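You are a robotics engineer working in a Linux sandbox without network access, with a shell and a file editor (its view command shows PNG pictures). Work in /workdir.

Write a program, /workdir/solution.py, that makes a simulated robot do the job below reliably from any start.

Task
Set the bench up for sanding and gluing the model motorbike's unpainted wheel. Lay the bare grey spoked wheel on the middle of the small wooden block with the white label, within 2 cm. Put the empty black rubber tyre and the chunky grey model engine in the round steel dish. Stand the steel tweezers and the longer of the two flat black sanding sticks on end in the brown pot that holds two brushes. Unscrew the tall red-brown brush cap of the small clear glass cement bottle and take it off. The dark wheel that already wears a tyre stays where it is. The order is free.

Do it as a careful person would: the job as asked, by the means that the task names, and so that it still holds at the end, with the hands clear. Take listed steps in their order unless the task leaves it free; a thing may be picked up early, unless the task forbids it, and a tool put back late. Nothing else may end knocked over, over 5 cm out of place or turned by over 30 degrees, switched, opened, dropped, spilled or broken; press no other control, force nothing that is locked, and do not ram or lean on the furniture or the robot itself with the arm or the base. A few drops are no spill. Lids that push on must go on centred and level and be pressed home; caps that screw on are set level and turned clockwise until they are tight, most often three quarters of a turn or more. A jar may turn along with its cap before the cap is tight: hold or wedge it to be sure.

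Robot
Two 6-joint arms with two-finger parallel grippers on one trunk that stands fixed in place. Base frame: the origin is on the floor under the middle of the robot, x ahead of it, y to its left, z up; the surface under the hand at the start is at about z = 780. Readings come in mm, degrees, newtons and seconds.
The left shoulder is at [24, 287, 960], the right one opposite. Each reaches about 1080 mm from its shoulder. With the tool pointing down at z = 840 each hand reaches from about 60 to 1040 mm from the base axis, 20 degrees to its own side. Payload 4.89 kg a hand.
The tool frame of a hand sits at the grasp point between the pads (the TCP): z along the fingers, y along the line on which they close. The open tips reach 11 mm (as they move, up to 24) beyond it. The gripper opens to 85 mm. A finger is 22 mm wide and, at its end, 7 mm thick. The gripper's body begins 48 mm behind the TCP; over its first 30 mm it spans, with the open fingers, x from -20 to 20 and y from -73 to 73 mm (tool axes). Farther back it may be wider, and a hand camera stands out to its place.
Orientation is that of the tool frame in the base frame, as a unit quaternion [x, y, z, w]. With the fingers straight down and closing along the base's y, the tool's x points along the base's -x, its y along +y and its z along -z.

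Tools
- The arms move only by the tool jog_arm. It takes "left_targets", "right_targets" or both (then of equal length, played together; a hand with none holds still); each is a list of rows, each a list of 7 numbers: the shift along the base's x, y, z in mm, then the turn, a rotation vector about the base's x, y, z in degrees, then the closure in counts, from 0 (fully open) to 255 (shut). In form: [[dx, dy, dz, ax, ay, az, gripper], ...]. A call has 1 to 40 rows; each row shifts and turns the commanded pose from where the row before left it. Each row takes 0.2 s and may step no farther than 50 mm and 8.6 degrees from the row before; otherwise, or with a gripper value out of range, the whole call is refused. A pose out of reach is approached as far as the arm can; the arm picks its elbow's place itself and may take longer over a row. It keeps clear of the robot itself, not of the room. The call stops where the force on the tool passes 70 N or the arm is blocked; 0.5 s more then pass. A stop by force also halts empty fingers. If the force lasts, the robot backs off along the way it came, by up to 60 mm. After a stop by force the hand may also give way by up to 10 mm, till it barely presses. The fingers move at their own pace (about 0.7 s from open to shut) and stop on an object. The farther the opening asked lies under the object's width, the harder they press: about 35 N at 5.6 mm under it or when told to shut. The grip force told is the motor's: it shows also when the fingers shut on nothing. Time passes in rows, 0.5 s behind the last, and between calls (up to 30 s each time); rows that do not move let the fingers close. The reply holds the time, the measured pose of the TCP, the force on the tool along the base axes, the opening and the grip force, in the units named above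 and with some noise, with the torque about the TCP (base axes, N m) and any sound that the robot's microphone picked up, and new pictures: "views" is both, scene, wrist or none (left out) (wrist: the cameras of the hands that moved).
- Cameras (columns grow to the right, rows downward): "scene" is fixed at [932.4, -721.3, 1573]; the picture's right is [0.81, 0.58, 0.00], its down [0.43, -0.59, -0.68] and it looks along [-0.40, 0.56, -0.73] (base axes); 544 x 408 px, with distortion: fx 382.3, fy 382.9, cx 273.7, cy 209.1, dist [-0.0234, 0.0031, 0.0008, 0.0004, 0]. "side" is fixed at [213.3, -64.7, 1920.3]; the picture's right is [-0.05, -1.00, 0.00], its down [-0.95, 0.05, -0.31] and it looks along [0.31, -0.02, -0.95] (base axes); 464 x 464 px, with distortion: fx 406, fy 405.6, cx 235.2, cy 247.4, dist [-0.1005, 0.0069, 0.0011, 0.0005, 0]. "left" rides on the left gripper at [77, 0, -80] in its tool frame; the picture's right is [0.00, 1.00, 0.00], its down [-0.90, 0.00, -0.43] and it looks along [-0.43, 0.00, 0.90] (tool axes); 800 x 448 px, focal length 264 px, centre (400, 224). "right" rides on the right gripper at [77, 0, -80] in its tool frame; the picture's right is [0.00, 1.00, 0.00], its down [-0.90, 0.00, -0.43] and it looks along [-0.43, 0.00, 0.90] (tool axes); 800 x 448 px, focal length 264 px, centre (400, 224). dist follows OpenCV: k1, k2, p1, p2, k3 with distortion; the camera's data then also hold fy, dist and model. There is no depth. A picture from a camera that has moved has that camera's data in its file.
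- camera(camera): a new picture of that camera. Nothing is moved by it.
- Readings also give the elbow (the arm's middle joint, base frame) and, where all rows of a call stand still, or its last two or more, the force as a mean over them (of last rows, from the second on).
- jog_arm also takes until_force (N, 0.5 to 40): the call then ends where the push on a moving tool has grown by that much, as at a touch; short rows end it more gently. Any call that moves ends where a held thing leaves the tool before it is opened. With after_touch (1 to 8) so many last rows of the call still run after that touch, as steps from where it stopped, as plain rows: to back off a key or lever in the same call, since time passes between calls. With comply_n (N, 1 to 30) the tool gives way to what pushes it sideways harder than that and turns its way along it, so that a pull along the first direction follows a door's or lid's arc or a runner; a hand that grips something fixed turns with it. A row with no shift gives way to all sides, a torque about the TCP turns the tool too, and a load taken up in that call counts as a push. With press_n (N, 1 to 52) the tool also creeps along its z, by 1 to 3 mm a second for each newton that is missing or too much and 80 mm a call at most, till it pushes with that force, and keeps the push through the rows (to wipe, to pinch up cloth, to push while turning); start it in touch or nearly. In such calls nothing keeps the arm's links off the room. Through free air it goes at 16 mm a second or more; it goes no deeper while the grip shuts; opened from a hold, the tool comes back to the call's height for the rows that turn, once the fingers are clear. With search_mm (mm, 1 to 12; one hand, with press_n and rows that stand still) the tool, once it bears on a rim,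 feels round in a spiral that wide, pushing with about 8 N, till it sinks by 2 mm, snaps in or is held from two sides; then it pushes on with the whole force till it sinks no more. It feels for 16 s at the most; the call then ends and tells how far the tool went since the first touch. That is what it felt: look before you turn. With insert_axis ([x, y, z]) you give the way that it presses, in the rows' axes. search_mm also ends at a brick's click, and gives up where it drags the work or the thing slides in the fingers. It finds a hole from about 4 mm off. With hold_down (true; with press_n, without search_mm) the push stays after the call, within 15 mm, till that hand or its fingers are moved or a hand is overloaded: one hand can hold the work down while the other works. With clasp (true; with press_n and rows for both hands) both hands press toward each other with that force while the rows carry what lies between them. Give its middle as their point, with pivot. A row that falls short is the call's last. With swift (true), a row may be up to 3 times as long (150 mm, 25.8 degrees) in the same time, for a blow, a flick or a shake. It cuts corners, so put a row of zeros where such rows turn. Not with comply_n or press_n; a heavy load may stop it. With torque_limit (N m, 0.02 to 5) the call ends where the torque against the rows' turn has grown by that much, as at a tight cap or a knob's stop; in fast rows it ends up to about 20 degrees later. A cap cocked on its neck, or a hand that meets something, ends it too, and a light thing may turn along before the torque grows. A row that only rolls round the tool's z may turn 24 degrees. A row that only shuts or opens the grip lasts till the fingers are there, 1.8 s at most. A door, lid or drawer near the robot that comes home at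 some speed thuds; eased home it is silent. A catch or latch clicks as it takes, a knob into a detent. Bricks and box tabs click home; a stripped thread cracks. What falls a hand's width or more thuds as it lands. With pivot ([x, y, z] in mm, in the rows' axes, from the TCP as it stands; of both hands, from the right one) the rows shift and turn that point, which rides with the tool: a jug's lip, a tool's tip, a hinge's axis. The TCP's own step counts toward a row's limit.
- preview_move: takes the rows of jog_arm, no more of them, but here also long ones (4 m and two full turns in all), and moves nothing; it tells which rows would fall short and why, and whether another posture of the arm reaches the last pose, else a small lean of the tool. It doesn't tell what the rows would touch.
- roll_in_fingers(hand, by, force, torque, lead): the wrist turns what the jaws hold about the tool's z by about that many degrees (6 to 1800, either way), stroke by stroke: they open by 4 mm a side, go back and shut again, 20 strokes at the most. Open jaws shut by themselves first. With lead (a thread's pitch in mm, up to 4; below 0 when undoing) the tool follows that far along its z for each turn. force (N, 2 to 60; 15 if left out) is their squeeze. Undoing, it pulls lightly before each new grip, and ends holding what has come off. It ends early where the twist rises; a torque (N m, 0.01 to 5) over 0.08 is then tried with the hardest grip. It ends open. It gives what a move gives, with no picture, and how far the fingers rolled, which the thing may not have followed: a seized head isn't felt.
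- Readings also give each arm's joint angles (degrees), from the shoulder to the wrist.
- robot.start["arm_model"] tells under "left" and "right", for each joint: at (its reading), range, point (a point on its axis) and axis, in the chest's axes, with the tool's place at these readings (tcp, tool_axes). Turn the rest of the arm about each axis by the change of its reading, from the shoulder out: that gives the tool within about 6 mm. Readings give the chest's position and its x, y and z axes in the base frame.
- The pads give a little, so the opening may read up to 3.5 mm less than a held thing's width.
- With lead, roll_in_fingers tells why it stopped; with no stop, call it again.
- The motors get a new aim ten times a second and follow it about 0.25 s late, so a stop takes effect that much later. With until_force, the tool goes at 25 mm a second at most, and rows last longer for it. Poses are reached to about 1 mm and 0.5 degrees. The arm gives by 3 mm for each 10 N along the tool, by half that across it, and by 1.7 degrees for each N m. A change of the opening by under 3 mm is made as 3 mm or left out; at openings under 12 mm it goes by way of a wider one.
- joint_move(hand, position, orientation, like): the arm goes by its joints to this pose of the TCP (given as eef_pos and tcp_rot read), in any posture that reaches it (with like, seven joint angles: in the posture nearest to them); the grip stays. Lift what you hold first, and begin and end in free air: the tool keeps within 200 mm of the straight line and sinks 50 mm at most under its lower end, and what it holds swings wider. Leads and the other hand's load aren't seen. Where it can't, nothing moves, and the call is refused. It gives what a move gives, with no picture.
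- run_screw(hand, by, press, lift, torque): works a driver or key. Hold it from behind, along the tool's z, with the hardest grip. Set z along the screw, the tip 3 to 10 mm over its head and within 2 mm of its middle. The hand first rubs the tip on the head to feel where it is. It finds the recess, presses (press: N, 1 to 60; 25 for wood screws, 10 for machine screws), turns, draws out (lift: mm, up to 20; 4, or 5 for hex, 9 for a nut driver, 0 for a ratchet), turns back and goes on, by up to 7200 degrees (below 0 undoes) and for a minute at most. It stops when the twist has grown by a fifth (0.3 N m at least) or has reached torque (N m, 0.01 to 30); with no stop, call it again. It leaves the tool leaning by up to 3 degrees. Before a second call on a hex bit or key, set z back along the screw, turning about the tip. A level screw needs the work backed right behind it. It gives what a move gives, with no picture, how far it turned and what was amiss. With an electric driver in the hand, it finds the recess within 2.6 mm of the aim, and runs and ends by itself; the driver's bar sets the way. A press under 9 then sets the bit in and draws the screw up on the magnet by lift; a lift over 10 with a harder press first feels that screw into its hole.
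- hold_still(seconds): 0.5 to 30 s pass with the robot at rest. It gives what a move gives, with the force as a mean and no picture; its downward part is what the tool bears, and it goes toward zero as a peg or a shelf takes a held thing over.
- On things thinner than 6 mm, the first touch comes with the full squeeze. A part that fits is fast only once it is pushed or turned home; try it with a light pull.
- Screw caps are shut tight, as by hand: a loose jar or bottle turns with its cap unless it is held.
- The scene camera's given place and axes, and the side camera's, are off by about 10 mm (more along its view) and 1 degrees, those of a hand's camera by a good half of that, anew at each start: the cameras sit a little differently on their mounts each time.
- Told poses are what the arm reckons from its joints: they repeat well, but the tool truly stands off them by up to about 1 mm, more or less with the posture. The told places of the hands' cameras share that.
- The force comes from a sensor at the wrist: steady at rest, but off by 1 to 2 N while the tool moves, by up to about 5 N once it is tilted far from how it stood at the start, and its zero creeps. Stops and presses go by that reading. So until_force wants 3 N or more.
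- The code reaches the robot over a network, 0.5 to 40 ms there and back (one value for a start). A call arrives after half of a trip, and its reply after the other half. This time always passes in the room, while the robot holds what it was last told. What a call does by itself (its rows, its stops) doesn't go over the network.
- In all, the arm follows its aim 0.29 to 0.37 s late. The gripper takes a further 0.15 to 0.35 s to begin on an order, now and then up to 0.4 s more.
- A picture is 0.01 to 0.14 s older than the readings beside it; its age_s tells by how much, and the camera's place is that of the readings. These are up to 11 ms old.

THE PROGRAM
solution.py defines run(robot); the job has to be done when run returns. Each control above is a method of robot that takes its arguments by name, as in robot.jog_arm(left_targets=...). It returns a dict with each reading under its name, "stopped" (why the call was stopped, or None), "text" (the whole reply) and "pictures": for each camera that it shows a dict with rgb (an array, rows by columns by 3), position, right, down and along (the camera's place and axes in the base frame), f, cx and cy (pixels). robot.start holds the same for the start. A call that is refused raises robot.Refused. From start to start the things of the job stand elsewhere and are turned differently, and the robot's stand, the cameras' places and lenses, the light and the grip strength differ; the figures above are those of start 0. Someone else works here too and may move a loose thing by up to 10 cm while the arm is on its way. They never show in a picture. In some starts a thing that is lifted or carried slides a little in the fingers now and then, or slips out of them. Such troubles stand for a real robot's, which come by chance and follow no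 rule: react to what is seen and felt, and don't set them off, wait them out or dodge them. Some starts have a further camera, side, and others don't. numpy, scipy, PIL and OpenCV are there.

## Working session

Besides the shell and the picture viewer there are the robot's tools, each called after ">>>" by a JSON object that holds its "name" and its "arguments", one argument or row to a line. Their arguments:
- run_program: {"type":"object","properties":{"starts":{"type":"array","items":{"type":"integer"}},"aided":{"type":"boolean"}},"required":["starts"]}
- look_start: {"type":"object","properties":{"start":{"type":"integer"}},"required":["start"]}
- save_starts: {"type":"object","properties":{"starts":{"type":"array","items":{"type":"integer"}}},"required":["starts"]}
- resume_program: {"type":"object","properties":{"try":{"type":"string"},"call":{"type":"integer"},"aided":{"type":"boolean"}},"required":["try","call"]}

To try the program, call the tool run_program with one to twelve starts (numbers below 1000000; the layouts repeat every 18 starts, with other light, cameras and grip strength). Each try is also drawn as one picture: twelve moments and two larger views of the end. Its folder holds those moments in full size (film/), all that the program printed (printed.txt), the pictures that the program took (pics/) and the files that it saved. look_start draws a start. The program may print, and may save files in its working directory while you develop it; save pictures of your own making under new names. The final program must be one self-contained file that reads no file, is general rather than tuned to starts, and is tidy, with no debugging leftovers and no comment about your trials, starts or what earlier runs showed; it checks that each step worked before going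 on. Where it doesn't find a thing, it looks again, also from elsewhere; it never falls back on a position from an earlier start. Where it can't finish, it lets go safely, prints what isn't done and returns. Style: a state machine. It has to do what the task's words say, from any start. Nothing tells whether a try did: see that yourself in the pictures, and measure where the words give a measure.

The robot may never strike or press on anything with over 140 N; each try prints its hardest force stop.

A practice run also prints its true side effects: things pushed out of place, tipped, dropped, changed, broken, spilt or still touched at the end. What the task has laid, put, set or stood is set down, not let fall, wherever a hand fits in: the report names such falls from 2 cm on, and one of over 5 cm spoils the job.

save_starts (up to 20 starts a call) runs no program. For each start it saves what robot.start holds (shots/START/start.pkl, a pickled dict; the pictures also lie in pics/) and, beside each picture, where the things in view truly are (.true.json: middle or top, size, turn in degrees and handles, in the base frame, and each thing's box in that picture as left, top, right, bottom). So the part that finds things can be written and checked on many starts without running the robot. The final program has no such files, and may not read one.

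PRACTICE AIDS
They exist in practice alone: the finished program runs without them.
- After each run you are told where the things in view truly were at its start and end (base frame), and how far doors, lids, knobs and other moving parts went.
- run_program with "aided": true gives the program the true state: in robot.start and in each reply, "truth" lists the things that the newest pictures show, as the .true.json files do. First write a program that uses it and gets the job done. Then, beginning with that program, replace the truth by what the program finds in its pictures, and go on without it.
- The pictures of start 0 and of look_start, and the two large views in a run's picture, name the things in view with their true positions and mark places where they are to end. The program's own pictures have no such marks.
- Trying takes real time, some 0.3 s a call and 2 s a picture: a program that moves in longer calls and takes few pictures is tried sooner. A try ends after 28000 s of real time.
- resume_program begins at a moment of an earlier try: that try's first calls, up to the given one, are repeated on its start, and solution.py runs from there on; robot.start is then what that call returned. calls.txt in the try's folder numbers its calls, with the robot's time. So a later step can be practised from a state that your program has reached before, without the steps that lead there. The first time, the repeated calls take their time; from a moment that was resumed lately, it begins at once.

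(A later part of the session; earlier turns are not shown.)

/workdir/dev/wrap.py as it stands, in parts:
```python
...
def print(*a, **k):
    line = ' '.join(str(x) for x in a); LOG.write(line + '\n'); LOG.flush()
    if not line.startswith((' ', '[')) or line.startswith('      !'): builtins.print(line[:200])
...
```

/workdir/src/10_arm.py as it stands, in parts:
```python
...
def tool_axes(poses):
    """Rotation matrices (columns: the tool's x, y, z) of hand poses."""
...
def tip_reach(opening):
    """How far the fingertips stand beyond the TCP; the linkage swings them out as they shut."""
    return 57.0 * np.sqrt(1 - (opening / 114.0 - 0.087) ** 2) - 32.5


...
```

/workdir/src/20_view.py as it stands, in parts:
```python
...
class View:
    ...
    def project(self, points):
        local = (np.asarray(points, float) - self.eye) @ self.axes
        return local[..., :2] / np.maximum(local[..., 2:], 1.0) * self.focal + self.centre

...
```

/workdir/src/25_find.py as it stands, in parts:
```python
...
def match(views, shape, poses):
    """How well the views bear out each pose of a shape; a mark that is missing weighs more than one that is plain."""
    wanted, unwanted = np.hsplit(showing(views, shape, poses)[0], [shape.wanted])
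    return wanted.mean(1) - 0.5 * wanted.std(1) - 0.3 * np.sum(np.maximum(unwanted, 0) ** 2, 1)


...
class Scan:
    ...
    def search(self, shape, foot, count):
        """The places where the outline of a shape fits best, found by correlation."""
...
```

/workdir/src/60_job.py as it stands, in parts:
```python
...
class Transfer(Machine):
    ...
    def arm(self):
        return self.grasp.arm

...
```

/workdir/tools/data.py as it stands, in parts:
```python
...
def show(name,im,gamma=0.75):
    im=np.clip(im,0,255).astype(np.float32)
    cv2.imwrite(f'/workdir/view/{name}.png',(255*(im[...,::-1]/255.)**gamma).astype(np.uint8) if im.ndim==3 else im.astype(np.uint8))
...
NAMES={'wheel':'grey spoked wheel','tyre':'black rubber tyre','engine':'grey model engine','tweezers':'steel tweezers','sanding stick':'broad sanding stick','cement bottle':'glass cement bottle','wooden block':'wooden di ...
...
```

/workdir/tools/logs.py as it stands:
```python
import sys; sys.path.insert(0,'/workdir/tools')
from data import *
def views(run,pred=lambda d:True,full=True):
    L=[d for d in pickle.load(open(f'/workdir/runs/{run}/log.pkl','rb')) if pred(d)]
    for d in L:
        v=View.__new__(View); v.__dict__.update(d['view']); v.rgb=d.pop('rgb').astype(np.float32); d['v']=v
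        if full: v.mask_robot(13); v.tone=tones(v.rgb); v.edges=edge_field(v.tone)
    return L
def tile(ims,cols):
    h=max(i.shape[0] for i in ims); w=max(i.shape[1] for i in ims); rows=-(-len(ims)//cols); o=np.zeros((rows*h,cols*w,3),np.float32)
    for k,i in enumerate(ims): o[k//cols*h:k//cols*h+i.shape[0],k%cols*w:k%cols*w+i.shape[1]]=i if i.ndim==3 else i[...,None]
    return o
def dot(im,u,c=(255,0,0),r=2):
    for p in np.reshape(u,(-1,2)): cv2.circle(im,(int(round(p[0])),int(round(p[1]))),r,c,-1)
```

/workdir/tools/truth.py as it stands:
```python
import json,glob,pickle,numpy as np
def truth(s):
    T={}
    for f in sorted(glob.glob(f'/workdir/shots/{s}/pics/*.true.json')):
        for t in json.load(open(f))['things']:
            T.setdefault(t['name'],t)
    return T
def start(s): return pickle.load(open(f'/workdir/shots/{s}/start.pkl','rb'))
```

```bash
cd /workdir && sed -n '12,400p' runs/028_start123/log.txt | grep -v "located brush pot\|recover:\|approach:\|look brush" | cut -c1-210 | head -70
```

```text
[67 t86 r145] start:tweezers
      look tweezers at [663.1  28.2]: [740. 289.]0.53 [304. 409.]0.46 [747. 335.]0.45 [662.  28.]0.67c
      located tweezers [662.1  28.2 783.5] -138 s 0.67 err [-3.5  0.7] turn -1
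      grasp left [696.4  59.6 810.   42.5 -40. ]
[99 t134 r209] take:tweezers
      feel 10.4 at [696.9  59.5 809.6  42.4 -40.1]
      squeeze 3.6 4.6
      ~106 steel tweezers [666.  27. 788.] -> [666.  27. 803.] yaw -137.0->-137.0
      ~108 steel tweezers [666.  27. 803.] -> [624. 209. 883.] yaw -137.0->-124.0
      ~109 steel tweezers [624. 209. 883.] -> [611. 219. 789.] yaw -124.0->-118.0
      ! call 109: ['heard: thud']
      SCATTER at [644.9 246.7 908.7  56.4 -37.1]
carry: injected
[111 t155 r260] find_fallen:tweezers
      look tweezers at [620.  209.1]: [750. 209.]0.50 [620. 339.]0.50 [490. 209.]0.50 [620.  79.]0.50 [613. 220.]0.72cF [611. 218.]0.62cF
      located tweezers [612.8 219.8 781.1] -119 s 0.72 err [ 3.6 -0.2] turn -1
[123 t163 r282] start:tweezers
      located tweezers [612.8 219.8 781.1] -119 s 0.72 err [ 3.6 -0.2] turn -1
      grasp left [633.7 258.  808.5  61.3 -30. ]
[129 t173 r296] take:tweezers
      feel 11.9 at [633.9 257.6 809.6  61.2 -29.6]
      squeeze 0.0 21.8
new: the fingers did not shut on the tweezers
[136 t183 r315] start:tweezers
      look tweezers at [612.8 219.8]: [743. 220.]0.50 [613. 350.]0.50 [483. 220.]0.50 [613.  90.]0.50 [620.  79.]0.49 [612. 221.]0.68cF [610. 219.]0.62cF
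      located tweezers [611.5 220.6 780.5] -118 s 0.68 err [3.3 0.7] turn -0
      grasp left [633.6 261.6 807.   61.7 -40. ]
[154 t202 r354] take:tweezers
      feel 12.2 at [633.5 261.8 808.5  61.7 -40.2]
      ~159 steel tweezers [611. 219. 789.] -> [607. 220. 788.] yaw -118.0->-118.0
      ! call 159: stopped in row 1 (left hand): the held thing left the tool; the commanded pose is now the measured one
      squeeze 0.0 25.4
new: the fingers did not shut on the tweezers
[162 t214 r379] start:tweezers
      look tweezers at [611.5 220.6]: [742. 221.]0.50 [612. 351.]0.50 [482. 221.]0.50 [612.  91.]0.50 [620.  79.]0.49 [608. 220.]0.65cF [607. 220.]0.49cF
      located tweezers [608.3 220.4 780.5] -115 s 0.65 err [ 2.1 -0.5] turn 0
      grasp left [626.6 259.9 807.9  65.2 -30. ]
[180 t232 r410] take:tweezers
      feel 12.5 at [627.2 260.4 809.6  65.1 -30.1]
      squeeze 0.0 25.8
new: the fingers did not shut on the tweezers
[188 t242 r424] start:tweezers
      look tweezers at [608.3 220.4]: [738. 220.]0.50 [608. 350.]0.50 [478. 220.]0.50 [608.  90.]0.50 [620.  79.]0.49 [608. 220.]0.66cF [606. 219.]0.47cF
      located tweezers [607.8 220.3 781.4] -115 s 0.66 err [ 1.6 -0.6] turn 0
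      grasp left [627.3 262.5 807.9  65.2 -40. ]
[206 t260 r455] take:tweezers
      feel 11.4 at [627.4 262.  808.5  65.4 -40.1]
      squeeze 0.0 25.5
new: the fingers did not shut on the tweezers
[214 t270 r470] start:tweezers
      look tweezers at [607.8 220.3]: [738. 220.]0.50 [608. 350.]0.50 [478. 220.]0.50 [608.  90.]0.50 [620.  79.]0.49 [608. 220.]0.66cF [606. 219.]0.47cF
      located tweezers [608.  220.2 781.1] -115 s 0.66 err [ 1.8 -0.6] turn 0
      grasp left [625.4 257.8 808.5  65.2 -20. ]
[232 t287 r504] take:tweezers
      feel 11.9 at [625.7 257.9 809.7  65.3 -19.8]
      squeeze 0.0 26.2
new: the fingers did not shut on the tweezers
[240 t298 r519] start:tweezers
      look tweezers at [608.  220.2]: [738. 220.]0.50 [608. 350.]0.50 [478. 220.]0.50 [608.  90.]0.50 [620.  79.]0.49 [608. 220.]0.65cF [606. 219.]0.48cF
      located tweezers [608.3 220.4 779.9] -115 s 0.65 err [ 2.1 -0.5] turn 0
      grasp left [627.8 262.6 806.4  65.2 -40. ]
[258 t315 r553] take:tweezers
      feel 13.0 at [628.8 262.  808.6  65.1 -39.9]
      squeeze 0.0 25.2
new: the fingers did not shut on the tweezers
[266 t326 r567] start:tweezers
      look tweezers at [608.3 220.4]: [738. 220.]0.50 [608. 350.]0.50 [478. 220.]0.50 [608.  90.]0.50 [620.  79.]0.49 [608. 220.]0.64cF [606. 219.]0.47cF
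      located tweezers [608.1 220.1 780.8] -115 s 0.64 err [ 1.9 -0.7] turn 0
      grasp left [626.5 259.6 808.2  65.1 -30. ]
[284 t343 r596] take:tweezers
```

```bash
cd /workdir && cat > /tmp/t.py <<'E'
import sys,re,glob; sys.path.insert(0,'/workdir/tools')
from data import *
G={'tweezers':17,'sanding stick':33,'wheel':69,'engine':46,'tyre':72}
for f in sorted(glob.glob('runs/02[4-8]*/log.txt')):
    L=open(f).read().split('\n'); arm=''
    for i,l in enumerate(L):
        if 'grasp' in l: arm=l.split()[1]
        m=re.match(r'\[(\d+) t.*take:(.*)',l)
        if m and m.group(2) in('tweezers','sanding stick'):
            fe=[x for x in L[i+1:i+6] if 'feel' in x]; sq=[x for x in L[i+1:i+8] if 'squeeze' in x]
            if not fe: continue
            p=np.array([float(x) for x in re.search(r'\[(.*)\]',fe[0]).group(1).split()]); g=G[m.group(2)]
            low=min((p[:3]+tool_axes(p)@[x,0,tip_reach(g)])[2] for x in(-11,11))
            print(f[5:17],m.group(1).rjust(4),m.group(2)[:8],arm.ljust(5),p.round(0),f"low {low:.1f}",sq[0].strip() if sq else '')
E
python3 /tmp/t.py; grep -A12 "^== 51[1-3] " runs/028_start121/replies.txt | cut -c1-600
```

```text
024_start110  260 tweezers left  [817. 109. 810.   4. -20.] low 783.7 squeeze 3.5 28.1
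024_start110  308 sanding  left  [ 805. -121.  808. -154.  -30.] low 782.8 squeeze 21.7 18.5
024_start111  276 tweezers left  [709.  61. 810.  52. -30.] low 783.4 squeeze 3.6 35.4
024_start111  323 sanding  right [ 754. -269.  809. -154.  -30.] low 782.9 squeeze 21.4 20.3
024_start112  256 tweezers left  [659. 172. 810.  -2. -30.] low 783.4 squeeze 3.7 38.9
024_start112  304 sanding  left  [ 756. -174.  808. -154.  -30.] low 782.6 squeeze 21.6 16.8
025_start113  272 tweezers left  [764.  10. 810.  26. -30.] low 783.6 squeeze 3.6 44.7
025_start113  320 sanding  left  [ 753. -224.  809. -154.  -30.] low 782.9 squeeze 21.4 17.4
025_start113  362 sanding  right [ 794. -276.  805. -106.  -30.] low 778.9 squeeze 21.4 17.7
025_start114  288 tweezers left  [699. -20. 810.  30. -30.] low 783.8 squeeze 3.6 31.0
025_start114  334 sanding  right [ 753. -272.  809. -154.  -30.] low 783.0 squeeze 21.6 17.1
025_start115  258 tweezers right [551.  42. 811. 183. -30.] low 784.6 squeeze 3.6 37.8
025_start115  399 tweezers right [549.  42. 811. 183. -40.] low 784.9 squeeze 3.6 37.9
025_start115  443 sanding  right [ 706. -272.  810. -154.  -30.] low 784.1 squeeze 21.6 18.7
027_start118   99 tweezers left  [ 574. -101.  809.  -70.  -30.] low 782.7 squeeze 3.2 39.0
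027_start118  271 tweezers right [1013. -385.  807. -141.  -20.] low 780.3 squeeze 4.8 39.0
027_start118  684 sanding  right [ 758. -274.  809. -154.  -30.] low 783.1 squeeze 21.7 17.2
027_start118  712 sanding  right [ 747. -280.  808. -152.  -40.] low 783.0 squeeze 21.7 17.4
027_start119   99 tweezers left  [ 653.   19.  810. -105.  -30.] low 783.8 squeeze 3.3 34.8
027_start119  125 tweezers left  [ 650.   17.  810. -108.  -40.] low 784.0 squeeze 3.3 35.6
027_start119  215 tweezers right [ 502. -522.  806. -181.  -30.] low 779.8 squeeze 6.9 30.1
027_start119  553 tweezers right [ 960. -335.  806. -141.  -30.] low 779.9 squeeze 5.7 5.7
027_start119  678 tweezers right [ 960. -298.  807. -150.  -30.] low 780.0 squeeze 4.5 34.8
027_start119 1002 sanding  left  [ 707. -225.  809. -154.  -30.] low 782.9 squeeze 21.6 19.8
027_start119 1044 sanding  right [ 610. -310.  806.   71.  -30.] low 780.1 squeeze 21.6 18.7
027_start120   99 tweezers left  [728. 106. 811.   6. -30.] low 784.6 squeeze 3.6 43.7
027_start120  143 sanding  left  [ 804. -172.  809. -154.  -40.] low 783.9 squeeze 21.6 20.4
027_start120  185 sanding  right [332. -50. 806. 174. -30.] low 779.8 squeeze 21.6 21.1
028_start121  117 tweezers left  [767.  71. 810. -64. -30.] low 782.9 squeeze 3.5 33.6
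028_start121  147 tweezers left  [533. -26. 806. -35. -30.] low 779.3 squeeze 3.5 34.0
028_start121  173 tweezers left  [534. -29. 805. -36. -40.] low 779.3 squeeze 3.5 34.1
028_start121  479 sanding  left  [ 853. -127.  807. -154.  -40.] low 782.2 squeeze 21.7 19.0
028_start121  510 sanding  right [453.  39. 808.  55. -30.] low 782.8 squeeze 11.9 0.0
028_start121  539 sanding  left  [ 398.  -45.  805. -126.  -20.] low 779.5 squeeze 21.7 18.9
028_start121  568 sanding  left  [828. 276. 809.  78. -30.] low 783.3 squeeze 11.2 7.3
028_start121  595 sanding  left  [831. 280. 808.  79. -40.] low 783.1 squeeze 12.9 7.5
028_start121  622 sanding  left  [811. 176. 809. -97. -30.] low 783.1 squeeze 21.7 17.9
028_start121  650 sanding  left  [819. 263. 809.  84. -20.] low 783.1 squeeze 13.3 0.1
028_start121  677 sanding  left  [804. 163. 809. -97. -30.] low 783.2 squeeze 13.3 0.1
028_start121  706 sanding  right [804. 166. 809. -97. -20.] low 783.7 squeeze 13.3 0.0
028_start121  735 sanding  left  [803. 166. 809. -96. -20.] low 783.2 squeeze 12.2 0.1
028_start121  764 sanding  right [802. 167. 809. -99. -20.] low 783.6 squeeze 13.3 0.1
028_start121  793 sanding  left  [801. 166. 809. -97. -30.] low 783.1 squeeze 12.2 0.1
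028_start122   97 tweezers right [626. 115. 810.  94. -30.] low 783.5 squeeze 3.6 41.3
028_start122  415 sanding  left  [ 705. -225.  809. -155.  -30.] low 782.9 squeeze 21.6 20.3
028_start122  518 sanding  right [ 833. -188.  829.    1.  -20.] low 802.9 
028_start122  625 sanding  left  [ 732. -188.  808. -180.  -40.] low 783.1 squeeze 21.6 18.3
028_start122  974 sanding  left  [ 677.  215.  809. -141.  -30.] low 782.9 squeeze 12.4 0.1
028_start122 1049 sanding  left  [ 674.  213.  808. -139.  -40.] low 783.1 squeeze 11.6 0.1
028_start123   99 tweezers left  [697.  60. 810.  42. -40.] low 783.9 squeeze 3.6 4.6
028_start123  129 tweezers left  [634. 258. 810.  61. -30.] low 783.0 squeeze 0.0 21.8
028_start123  154 tweezers left  [634. 262. 808.  62. -40.] low 782.8 squeeze 0.0 25.4
028_start123  180 tweezers left  [627. 260. 810.  65. -30.] low 783.0 squeeze 0.0 25.8
028_start123  206 tweezers left  [627. 262. 808.  65. -40.] low 782.8 squeeze 0.0 25.5
028_start123  232 tweezers left  [626. 258. 810.  65. -20.] low 783.0 squeeze 0.0 26.2
028_start123  258 tweezers left  [629. 262. 809.  65. -40.] low 782.8 squeeze 0.0 25.2
028_start123  284 tweezers left  [627. 259. 810.  65. -30.] low 782.9 squeeze 0.0 26.2
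028_start123  310 tweezers left  [629. 263. 809.  65. -40.] low 782.9 squeeze 0.0 25.4
028_start123  336 tweezers left  [628. 261. 810.  65. -30.] low 783.0 squeeze 0.0 26.0
028_start123  362 tweezers left  [625. 257. 810.  65. -20.] low 783.0 squeeze 0.0 25.7
028_start123  392 sanding  right [ 804. -219.  808. -154.  -30.] low 781.9 squeeze 21.6 16.3
028_start123  423 sanding  left  [ 717.  -84.  808. -158.  -40.] low 783.2 squeeze 21.6 16.9
028_start123  452 sanding  left  [ 635.  280.  808. -109.  -40.] low 783.2 squeeze 21.6 17.2
== 511 jog_arm take:sanding stick
t: 545.9
left_eef_pos: [330.4, 690.7, 1059.2]
left_tcp_rot: [-0.172, 0.985, 0.001, -0.003]
left_wrist_force: [0.2, 0.5, -1.0]
left_torque: [-0.08, 0.03, 0.02]
left_opening: 42.7
left_grip_force: 0.0
left_joint angles: [-65.3, -17.5, 0.0, 116.9, 99.3, 90.3, -45.5]
left_elbow: [13.0, 301.1, 1365.0]
right_eef_pos: [453.0, 38.6, 808.5]
right_tcp_rot: [-0.446, 0.857, -0.119, -0.231]
right_wrist_force: [-1.5, 0.9, 2.0]
--
== 512 jog_arm take:sanding stick
t: 547.0
left_eef_pos: [330.4, 690.7, 1059.2]
left_tcp_rot: [-0.172, 0.985, 0.001, -0.003]
left_wrist_force: [0.1, 0.5, -1.2]
left_torque: [-0.08, 0.02, 0.02]
left_opening: 42.7
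left_grip_force: 0.0
left_joint angles: [-65.3, -17.5, 0.0, 116.9, 99.3, 90.3, -45.5]
left_elbow: [13.0, 301.1, 1365.0]
right_eef_pos: [454.4, 39.0, 811.4]
right_tcp_rot: [-0.445, 0.857, -0.121, -0.23]
right_wrist_force: [-1.2, 0.9, 1.0]
--
== 513 jog_arm take:sanding stick
t: 548.0
left_eef_pos: [330.4, 690.7, 1059.2]
left_tcp_rot: [-0.172, 0.985, 0.001, -0.003]
left_wrist_force: [0.1, 0.6, -1.1]
left_mean force: [0.18, 0.54, -1.05]
left_torque: [-0.1, 0.04, 0.02]
left_opening: 42.7
left_grip_force: 0.0
left_joint angles: [-65.3, -17.5, 0.0, 116.9, 99.3, 90.3, -45.5]
left_elbow: [13.0, 301.1, 1365.0]
right_eef_pos: [454.4, 39.0, 811.3]
right_tcp_rot: [-0.445, 0.857, -0.121, -0.23]
```

```bash
cd /workdir && sed -n '12,400p' runs/028_start122/log.txt | grep -v "located brush pot\|recover:\|approach:\|look brush\|lamp" | cut -c1-190 | head -120; grep -B3 -A1 "left the tool;" runs/01[7-9]*/log.txt runs/02[0-7]*/log.txt | grep "~\|! call" | cut -c1-200
```

```text
[67 t87 r154] start:tweezers
      look tweezers at [630.4  69.2]: [328. 377.]0.49 [806. 310.]0.45 [639. 289.]0.44 [630.  69.]0.66c
      located tweezers [629.8  69.1 778. ] -86 s 0.66 err [-3.2 -0.8] turn 1
      grasp right [626.9 112.6 805.4  93.9 -30. ]
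[97 t130 r217] take:tweezers
      feel 15.7 at [626.1 115.  810.1  93.6 -30. ]
      squeeze 3.6 41.3
      ~104 steel tweezers [633.  70. 788.] -> [633.  70. 803.] yaw -86.0->-86.0
      ~106 steel tweezers [633.  70. 803.] -> [ 581. -246.  863.] yaw -86.0->-92.0
      ~107 steel tweezers [ 581. -246.  863.] -> [ 582. -256.  785.] yaw -92.0->-99.0
      SCATTER at [ 578.4 -206.   894.2   87.9  -21.2]
carry: injected
[109 t147 r263] find_fallen:tweezers
      look tweezers at [ 576.9 -244.9]: [ 707. -245.]0.50 [ 577. -115.]0.50 [ 447. -245.]0.50 [ 577. -375.]0.50 [ 580. -282.]0.43c
      look tweezers at [ 706.9 -244.9]: [ 577. -115.]0.50 [ 447. -245.]0.50 [ 577. -375.]0.50 [ 591. -253.]0.43 [ 592. -255.]0.43
      look tweezers at [ 576.9 -114.9]: [ 447. -245.]0.50 [ 577. -375.]0.50 [ 591. -253.]0.43 [ 592. -255.]0.43
      look tweezers at [ 446.9 -244.9]: [ 577. -375.]0.50 [ 591. -253.]0.43 [ 592. -255.]0.43
      look tweezers at [ 576.9 -374.9]: [ 591. -253.]0.43 [ 592. -255.]0.43 [ 583. -257.]0.49
      look tweezers at [ 583.4 -256.5]: [ 580. -280.]0.41c [ 585. -256.]0.40c
find_fallen: the tweezers is not to be seen
[181 t210 r400] survey:tweezers
      tweezers: [ 583. -261.]0.48 [327. 374.]0.27 [ 699. -127.]0.27 [852. 106.]0.26 [ 923. -101.]0.26 [850. 106.]0.26 [ 254. -305.]0.25 [314. 444.]0.23 [332. 380.]0.23 [639. 290.]0.22 [ 445.
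[239 t287 r548] start:tweezers
      look tweezers at [ 582.8 -260.9]: [ 589. -253.]0.43c [ 580. -281.]0.41c
start: the tweezers is not to be seen
[251 t312 r581] survey:tweezers
      tweezers: [ 583. -263.]0.49 [ 699. -127.]0.28 [852. 106.]0.25 [314. 444.]0.24 [882.  74.]0.23 [ 923. -100.]0.22 [332. 380.]0.22 [850. 106.]0.22 [639. 290.]0.21 [ 445. -204.]0.20 [327. 
[309 t388 r723] start:tweezers
      look tweezers at [ 582.8 -263.2]: [ 589. -254.]0.43c
start: the tweezers is not to be seen
[321 t414 r757] survey:tweezers
      tweezers: [ 583. -263.]0.47 [ 698. -128.]0.29 [884.  74.]0.25 [ 923. -100.]0.24 [ 883. -268.]0.24 [852. 106.]0.24 [332. 380.]0.22 [850. 106.]0.22 [ 445. -207.]0.19 [328. 377.]0.18 [330
[379 t490 r897] start:tweezers
      look tweezers at [ 582.8 -263.3]: [ 580. -279.]0.40c
start: the tweezers is not to be seen
[391 t514 r931] give_up:tweezers
[395 t521 r939] start:sanding stick
      look sanding stick at [ 749.8 -199.1]: [966.  34.]0.26 [542. 318.]0.25 [ 750. -199.]0.56c
      located sanding stick [ 750.2 -199.1  782.6] -154 s 0.56 err [-1.8  0.9] turn -0
      grasp left [ 703.8 -221.5  809.8 -154.3  -30. ]
[415 t542 r971] take:sanding stick
      feel 10.9 at [ 704.7 -225.   808.6 -154.8  -29.8]
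      squeeze 21.6 20.3
      ~421 broad sanding stick [ 752. -199.  785.] -> [ 752. -199.  800.] yaw -155.0->-155.0
      ~423 broad sanding stick [ 752. -199.  800.] -> [ 803. -189.  841.] yaw -155.0->175.0
      ~424 broad sanding stick [ 803. -189.  841.] -> [ 789. -190.  788.] yaw 175.0->-180.0
      SCATTER at [ 758.8 -185.3  881.1 -183.9  -14.6]
carry: injected
[426 t558 r994] find_fallen:sanding stick
      look sanding stick at [ 801.1 -188.3]: [ 931. -188.]0.37 [801. -58.]0.37 [ 671. -188.]0.37 [ 801. -318.]0.37 [ 791. -189.]0.33c [ 787. -210.]0.28c
      look sanding stick at [ 931.1 -188.3]: [801. -58.]0.37 [ 671. -188.]0.37 [ 801. -318.]0.37 [892. -39.]0.35
      look sanding stick at [801.1 -58.3]: [ 671. -188.]0.37 [ 801. -318.]0.37 [892. -39.]0.35 [ 790. -215.]0.39 [ 784. -211.]0.34 [883.  19.]0.31
      look sanding stick at [ 790.  -215.5]: [ 671. -188.]0.37 [ 801. -318.]0.37 [892. -39.]0.35 [883.  19.]0.31 [ 788. -189.]0.38c [ 787. -210.]0.31c [ 787. -210.]0.31c
      look sanding stick at [ 671.1 -188.3]: [ 801. -318.]0.37 [892. -39.]0.35 [ 788. -189.]0.38c [883.  19.]0.31
      look sanding stick at [ 801.1 -318.3]: [892. -39.]0.35 [ 788. -189.]0.38c [883.  19.]0.31 [ 792. -187.]0.31 [ 787. -210.]0.30 [ 787. -211.]0.28 [ 674. -290.]0.27
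      look sanding stick at [892.4 -39.1]: [ 788. -189.]0.38c [ 792. -187.]0.31 [ 787. -210.]0.30 [ 787. -211.]0.28 [ 674. -290.]0.27 [871.  92.]0.32 [869.  70.]0.29
      located sanding stick [ 788.1 -189.   785.6] -180 s 0.38 err [-0.9  1. ] turn 0
[512 t627 r1124] start:sanding stick
      located sanding stick [ 788.1 -189.   785.6] -180 s 0.38 err [-0.9  1. ] turn 0
      grasp right [ 836.4 -188.7  812.8    0.3  -20. ]
[518 t637 r1137] take:sanding stick
      feel 27.5 at [ 833.  -188.5  828.6    1.1  -20. ]
new: a finger came down on something beside the sanding stick
[521 t640 r1143] start:sanding stick
      look sanding stick at [ 788.1 -189. ]: [ 918. -189.]0.37 [788. -59.]0.37 [ 658. -189.]0.37 [ 788. -319.]0.37 [871.  92.]0.32 [869.  70.]0.29 [ 674. -290.]0.27 [ 788. -189.]0.35c [ 788.
      look sanding stick at [ 918.1 -189. ]: [788. -59.]0.37 [ 658. -189.]0.37 [ 788. -319.]0.37 [871.  92.]0.32 [869.  70.]0.29 [ 674. -290.]0.27 [892. -39.]0.35 [894. -41.]0.33
      look sanding stick at [788.1 -59. ]: [ 658. -189.]0.37 [ 788. -319.]0.37 [892. -39.]0.35 [894. -41.]0.33 [871.  92.]0.32 [869.  70.]0.29 [ 674. -290.]0.27 [ 790. -215.]0.31 [882.  20.]
      look sanding stick at [ 658.1 -189. ]: [ 788. -319.]0.37 [892. -39.]0.35 [894. -41.]0.33 [871.  92.]0.32 [ 790. -215.]0.31 [882.  20.]0.30 [869.  70.]0.29 [ 786. -186.]0.28 [ 674. -290
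      look sanding stick at [ 788.1 -319. ]: [892. -39.]0.35 [894. -41.]0.33 [ 786. -189.]0.33 [ 786. -189.]0.32 [871.  92.]0.32 [ 790. -215.]0.31 [882.  20.]0.30 [869.  70.]0.29 [ 786. -186
      look sanding stick at [ 788.2 -188.8]: [892. -39.]0.35 [894. -41.]0.33 [871.  92.]0.32 [882.  20.]0.30 [869.  70.]0.29 [ 674. -290.]0.27 [ 788. -189.]0.37c [ 788. -189.]0.37c [ 788. -2
      look sanding stick at [892.4 -38.9]: [871.  92.]0.32 [ 788. -189.]0.37c [869.  70.]0.29 [ 674. -290.]0.27 [869.  70.]0.28 [871.  92.]0.28
      look sanding stick at [870.9  92.1]: [ 788. -189.]0.37c [ 674. -290.]0.27
      located sanding stick [ 788.3 -188.9  785.4] -180 s 0.37 err [-0.7  1.1] turn 0
      grasp left [ 733.3 -189.   811.7 -179.8  -40. ]
[625 t730 r1309] take:sanding stick
      feel 7.9 at [ 731.5 -188.5  808.  -179.8  -39.9]
      squeeze 21.6 18.3
      ~631 broad sanding stick [ 789. -190.  788.] -> [ 789. -190.  803.] yaw 180.0->180.0
      ~633 broad sanding stick [ 790. -190.  803.] -> [740. 238. 856.] yaw 180.0->-145.0
      ~634 broad sanding stick [740. 238. 856.] -> [715. 251. 792.] yaw -145.0->-140.0
      SCATTER at [ 707.5  217.5  903.1 -145.3  -11.4]
carry: injected
[636 t748 r1341] find_fallen:sanding stick
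      look sanding stick at [736.8 237.9]: [867. 238.]0.37 [737. 368.]0.37 [607. 238.]0.37 [737. 108.]0.37 [712. 247.]0.30c
      look sanding stick at [866.8 237.9]: [737. 368.]0.37 [607. 238.]0.37 [737. 108.]0.37
      look sanding stick at [736.8 367.9]: [607. 238.]0.37 [737. 108.]0.37 [716. 252.]0.47 [715. 252.]0.36 [793. 305.]0.30
      look sanding stick at [715.7 251.8]: [607. 238.]0.37 [737. 108.]0.37 [793. 305.]0.30 [711. 247.]0.34c [710. 248.]0.33c [787. 297.]0.28
      look sanding stick at [606.8 237.9]: [737. 108.]0.37 [793. 305.]0.30 [787. 297.]0.28 [707. 245.]0.27
      look sanding stick at [736.8 107.9]: [793. 305.]0.30 [787. 297.]0.28 [707. 245.]0.27
      look sanding stick at [793.5 305.2]: [707. 245.]0.27 [713. 248.]0.33
      look sanding stick at [712.6 248.1]: [712. 247.]0.33c [711. 249.]0.32c [787. 297.]0.27
      look sanding stick at [786.6 296.8]: [716. 251.]0.31
      look sanding stick at [716.  250.9]: [711. 247.]0.34c [711. 248.]0.33c [786. 297.]0.29
find_fallen: the sanding stick is not to be seen
[756 t857 r1602] survey:sanding stick
      sanding stick: [716. 252.]0.32 [1057.    5.]0.16 [966.  34.]0.16 [900. -45.]0.14 [899. -44.]0.14 [542. 317.]0.13 [414. 415.]0.13 [ 347. -188.]0.08 err [1.2 1.3] turn -1
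[812 t933 r1777] start:sanding stick
      look sanding stick at [716.2 252.3]: [711. 247.]0.34c [711. 248.]0.33c [787. 297.]0.27
      look sanding stick at [786.9 296.8]: [713. 249.]0.34
      look sanding stick at [713.1 248.7]: [713. 249.]0.33c
start: the sanding stick is not to be seen
[850 t981 r1879] survey:sanding stick
      sanding stick: [717. 252.]0.32 [675. 213.]0.21 [1067.    4.]0.19 [544. 320.]0.14 [ 188. -260.]0.14 [966.  34.]0.13 [899. -44.]0.13 [416. 417.]0.13 [ 457. -124.]0.11 [ 467. -137.]0.09 e
[906 t1053 r2054] start:sanding stick
      look sanding stick at [716.7 252.3]: [711. 247.]0.34c [711. 249.]0.33c [787. 297.]0.28
      look sanding stick at [786.7 296.8]: [713. 249.]0.34
      look sanding stick at [713. 249.]: [711. 247.]0.36c [708. 245.]0.32c [787. 297.]0.27
      look sanding stick at [787.2 297.1]: [711. 247.]0.33
      look sanding stick at [711.3 247.2]: [715. 252.]0.38c [715. 252.]0.37c
      located sanding stick [715.1 252.5 788. ] -141 s 0.38 err [0.1 1.5] turn -1
      grasp left [ 675.4  219.7  815.2 -140.5  -30. ]
[974 t1146 r2261] take:sanding stick
      feel 6.9 at [ 676.6  215.   808.6 -140.8  -30.4]
      squeeze 12.4 0.1
new: the fingers did not shut on the sanding stick
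      ~982 broad sanding stick [714. 252. 794.] -> [716. 250. 792.] yaw -140.0->-139.0
[983 t1160 r2299] start:sanding stick
      look sanding stick at [715.1 252.5]: [845. 252.]0.37 [715. 382.]0.37 [585. 252.]0.37 [715. 122.]0.37 [718. 250.]0.39c [716. 249.]0.37c
      look sanding stick at [845.1 252.5]: [715. 382.]0.37 [585. 252.]0.37 [715. 122.]0.37 [718. 250.]0.39c
      look sanding stick at [715.1 382.5]: [585. 252.]0.37 [715. 122.]0.37 [718. 250.]0.39c [791. 306.]0.30 [791. 305.]0.29 [718. 251.]0.28
runs/017_start103/log.txt-      ~187 steel tweezers [745. 107. 803.] -> [536. -44. 784.] yaw 116.0->-154.0
runs/017_start103/log.txt:      ! call 187: stopped in row 18 (right hand): the held thing left the tool; the commanded pose is now the measured one
runs/017_start103/log.txt-      ! call 187: ['heard: thud']
runs/017_start103/log.txt-      ~341 brown brush cap [928.  14. 874.] -> [535.  67. 809.] yaw -31.0->86.0
runs/017_start103/log.txt:      ! call 341: stopped in row 17 (right hand): the held thing left the tool; the commanded pose is now the measured one
runs/017_start103/log.txt-      ! call 341: ['heard: thud']
runs/019_start101/log.txt-      ~258 steel tweezers [661.  66. 802.] -> [603. -50. 787.] yaw 75.0->73.0
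runs/019_start101/log.txt:      ! call 258: stopped in row 10 (left hand): the held thing left the tool; the commanded pose is now the measured one
runs/019_start101/log.txt-      ! call 258: ['heard: thud']
runs/020_start101/log.txt-      ~262 steel tweezers [661.  66. 802.] -> [610. -28. 788.] yaw 75.0->73.0
runs/020_start101/log.txt:      ! call 262: stopped in row 10 (left hand): the held thing left the tool; the commanded pose is now the measured one
runs/020_start101/log.txt-      ! call 262: ['heard: thud']
runs/020_start101/log.txt-      ~350 broad sanding stick [ 752. -200.  800.] -> [ 720. -217.  786.] yaw -153.0->-152.0
runs/020_start101/log.txt:      ! call 350: stopped in row 4 (left hand): the held thing left the tool; the commanded pose is now the measured one
runs/020_start103/log.txt-      ~99 grey spoked wheel [545. 428. 822.] -> [546. 429. 806.] yaw -64.0->-63.0
runs/020_start103/log.txt:      ! call 99: stopped in row 5 (left hand): the held thing left the tool; the commanded pose is now the measured one
runs/021_start101/log.txt:      ! call 383: stopped in row 1 (left hand): the held thing left the tool; the commanded pose is now the measured one
runs/021_start103/log.txt:      ! call 137: stopped in row 1 (left hand): the held thing left the tool; the commanded pose is now the measured one
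runs/023_start108/log.txt:      ! call 90: stopped in row 1 (right hand): the held thing left the tool; the commanded pose is now the measured one
runs/025_start113/log.txt-      ~328 broad sanding stick [ 802. -199.  801.] -> [ 810. -227.  788.] yaw -157.0->-104.0
runs/025_start113/log.txt:      ! call 328: stopped in row 5 (left hand): the held thing left the tool; the commanded pose is now the measured one
runs/027_start119/log.txt:      ! call 105: stopped in row 4 (left hand): the held thing left the tool; the commanded pose is now the measured one
runs/027_start119/log.txt-      ~562 turntable plate [ 879. -403.  820.] -> [ 855. -398.  815.] yaw None->None
runs/027_start119/log.txt-      ~562 turntable switch [ 782. -402.  807.] -> [ 760. -416.  805.] yaw None->None
runs/027_start119/log.txt-      ~562 display turntable [ 860. -401.  799.] -> [ 836. -401.  795.] yaw -90.0->-79.0
runs/027_start119/log.txt:      ! call 562: stopped in row 11 (right hand): the held thing left the tool; the commanded pose is now the measured one
runs/027_start119/log.txt-      ~686 turntable plate [ 856. -398.  815.] -> [ 842. -392.  815.] yaw None->None
runs/027_start119/log.txt-      ~686 display turntable [ 836. -401.  795.] -> [ 823. -397.  795.] yaw -79.0->-77.0
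runs/027_start119/log.txt-      ~686 turntable switch [ 760. -416.  805.] -> [ 748. -415.  805.] yaw None->None
runs/027_start119/log.txt:      ! call 686: stopped in row 11 (right hand): the held thing left the tool; the commanded pose is now the measured one
runs/027_start120/log.txt-      ~221 broad sanding stick [ 502. -105.  974.] -> [512.   2. 975.] yaw 43.0->41.0
runs/027_start120/log.txt-      ~224 broad sanding stick [512.   2. 975.] -> [ 362. -151.  782.] yaw 41.0->0.0
runs/027_start120/log.txt:      ! call 224: stopped in row 9 (right hand): the held thing left the tool; the commanded pose is now the measured one
```

```bash
cd /workdir && cat > dev/v_at.py <<'E'
import sys; sys.path.insert(0,'/workdir/tools')
from logs import *
ims=[]
for a in sys.argv[1:]:
    run,lo,hi,name=a.split(':'); n=0
    for d in views(run,lambda d:int(lo)<=d['call']<=int(hi),False)[:4]:
        t=d['truth'][NAMES[{'t':'tweezers','s':'sanding stick','e':'engine','y':'tyre','w':'wheel'}[name]]]; u=d['v'].project(np.array(t['centre'])).round().astype(int)
        im=np.pad(d['v'].rgb,((130,130),(130,130),(0,0)))[max(u[1],0):,max(u[0],0):][:260,:260]; ims.append(cv2.resize(im,(390,390),interpolation=cv2.INTER_CUBIC))
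show('a',tile(ims,4),0.7)
E
python3 dev/v_at.py 028_start122:110:121:t 028_start122:427:438:s 028_start122:637:648:s 028_start121:633:644:s
```

```text
(no output)
```

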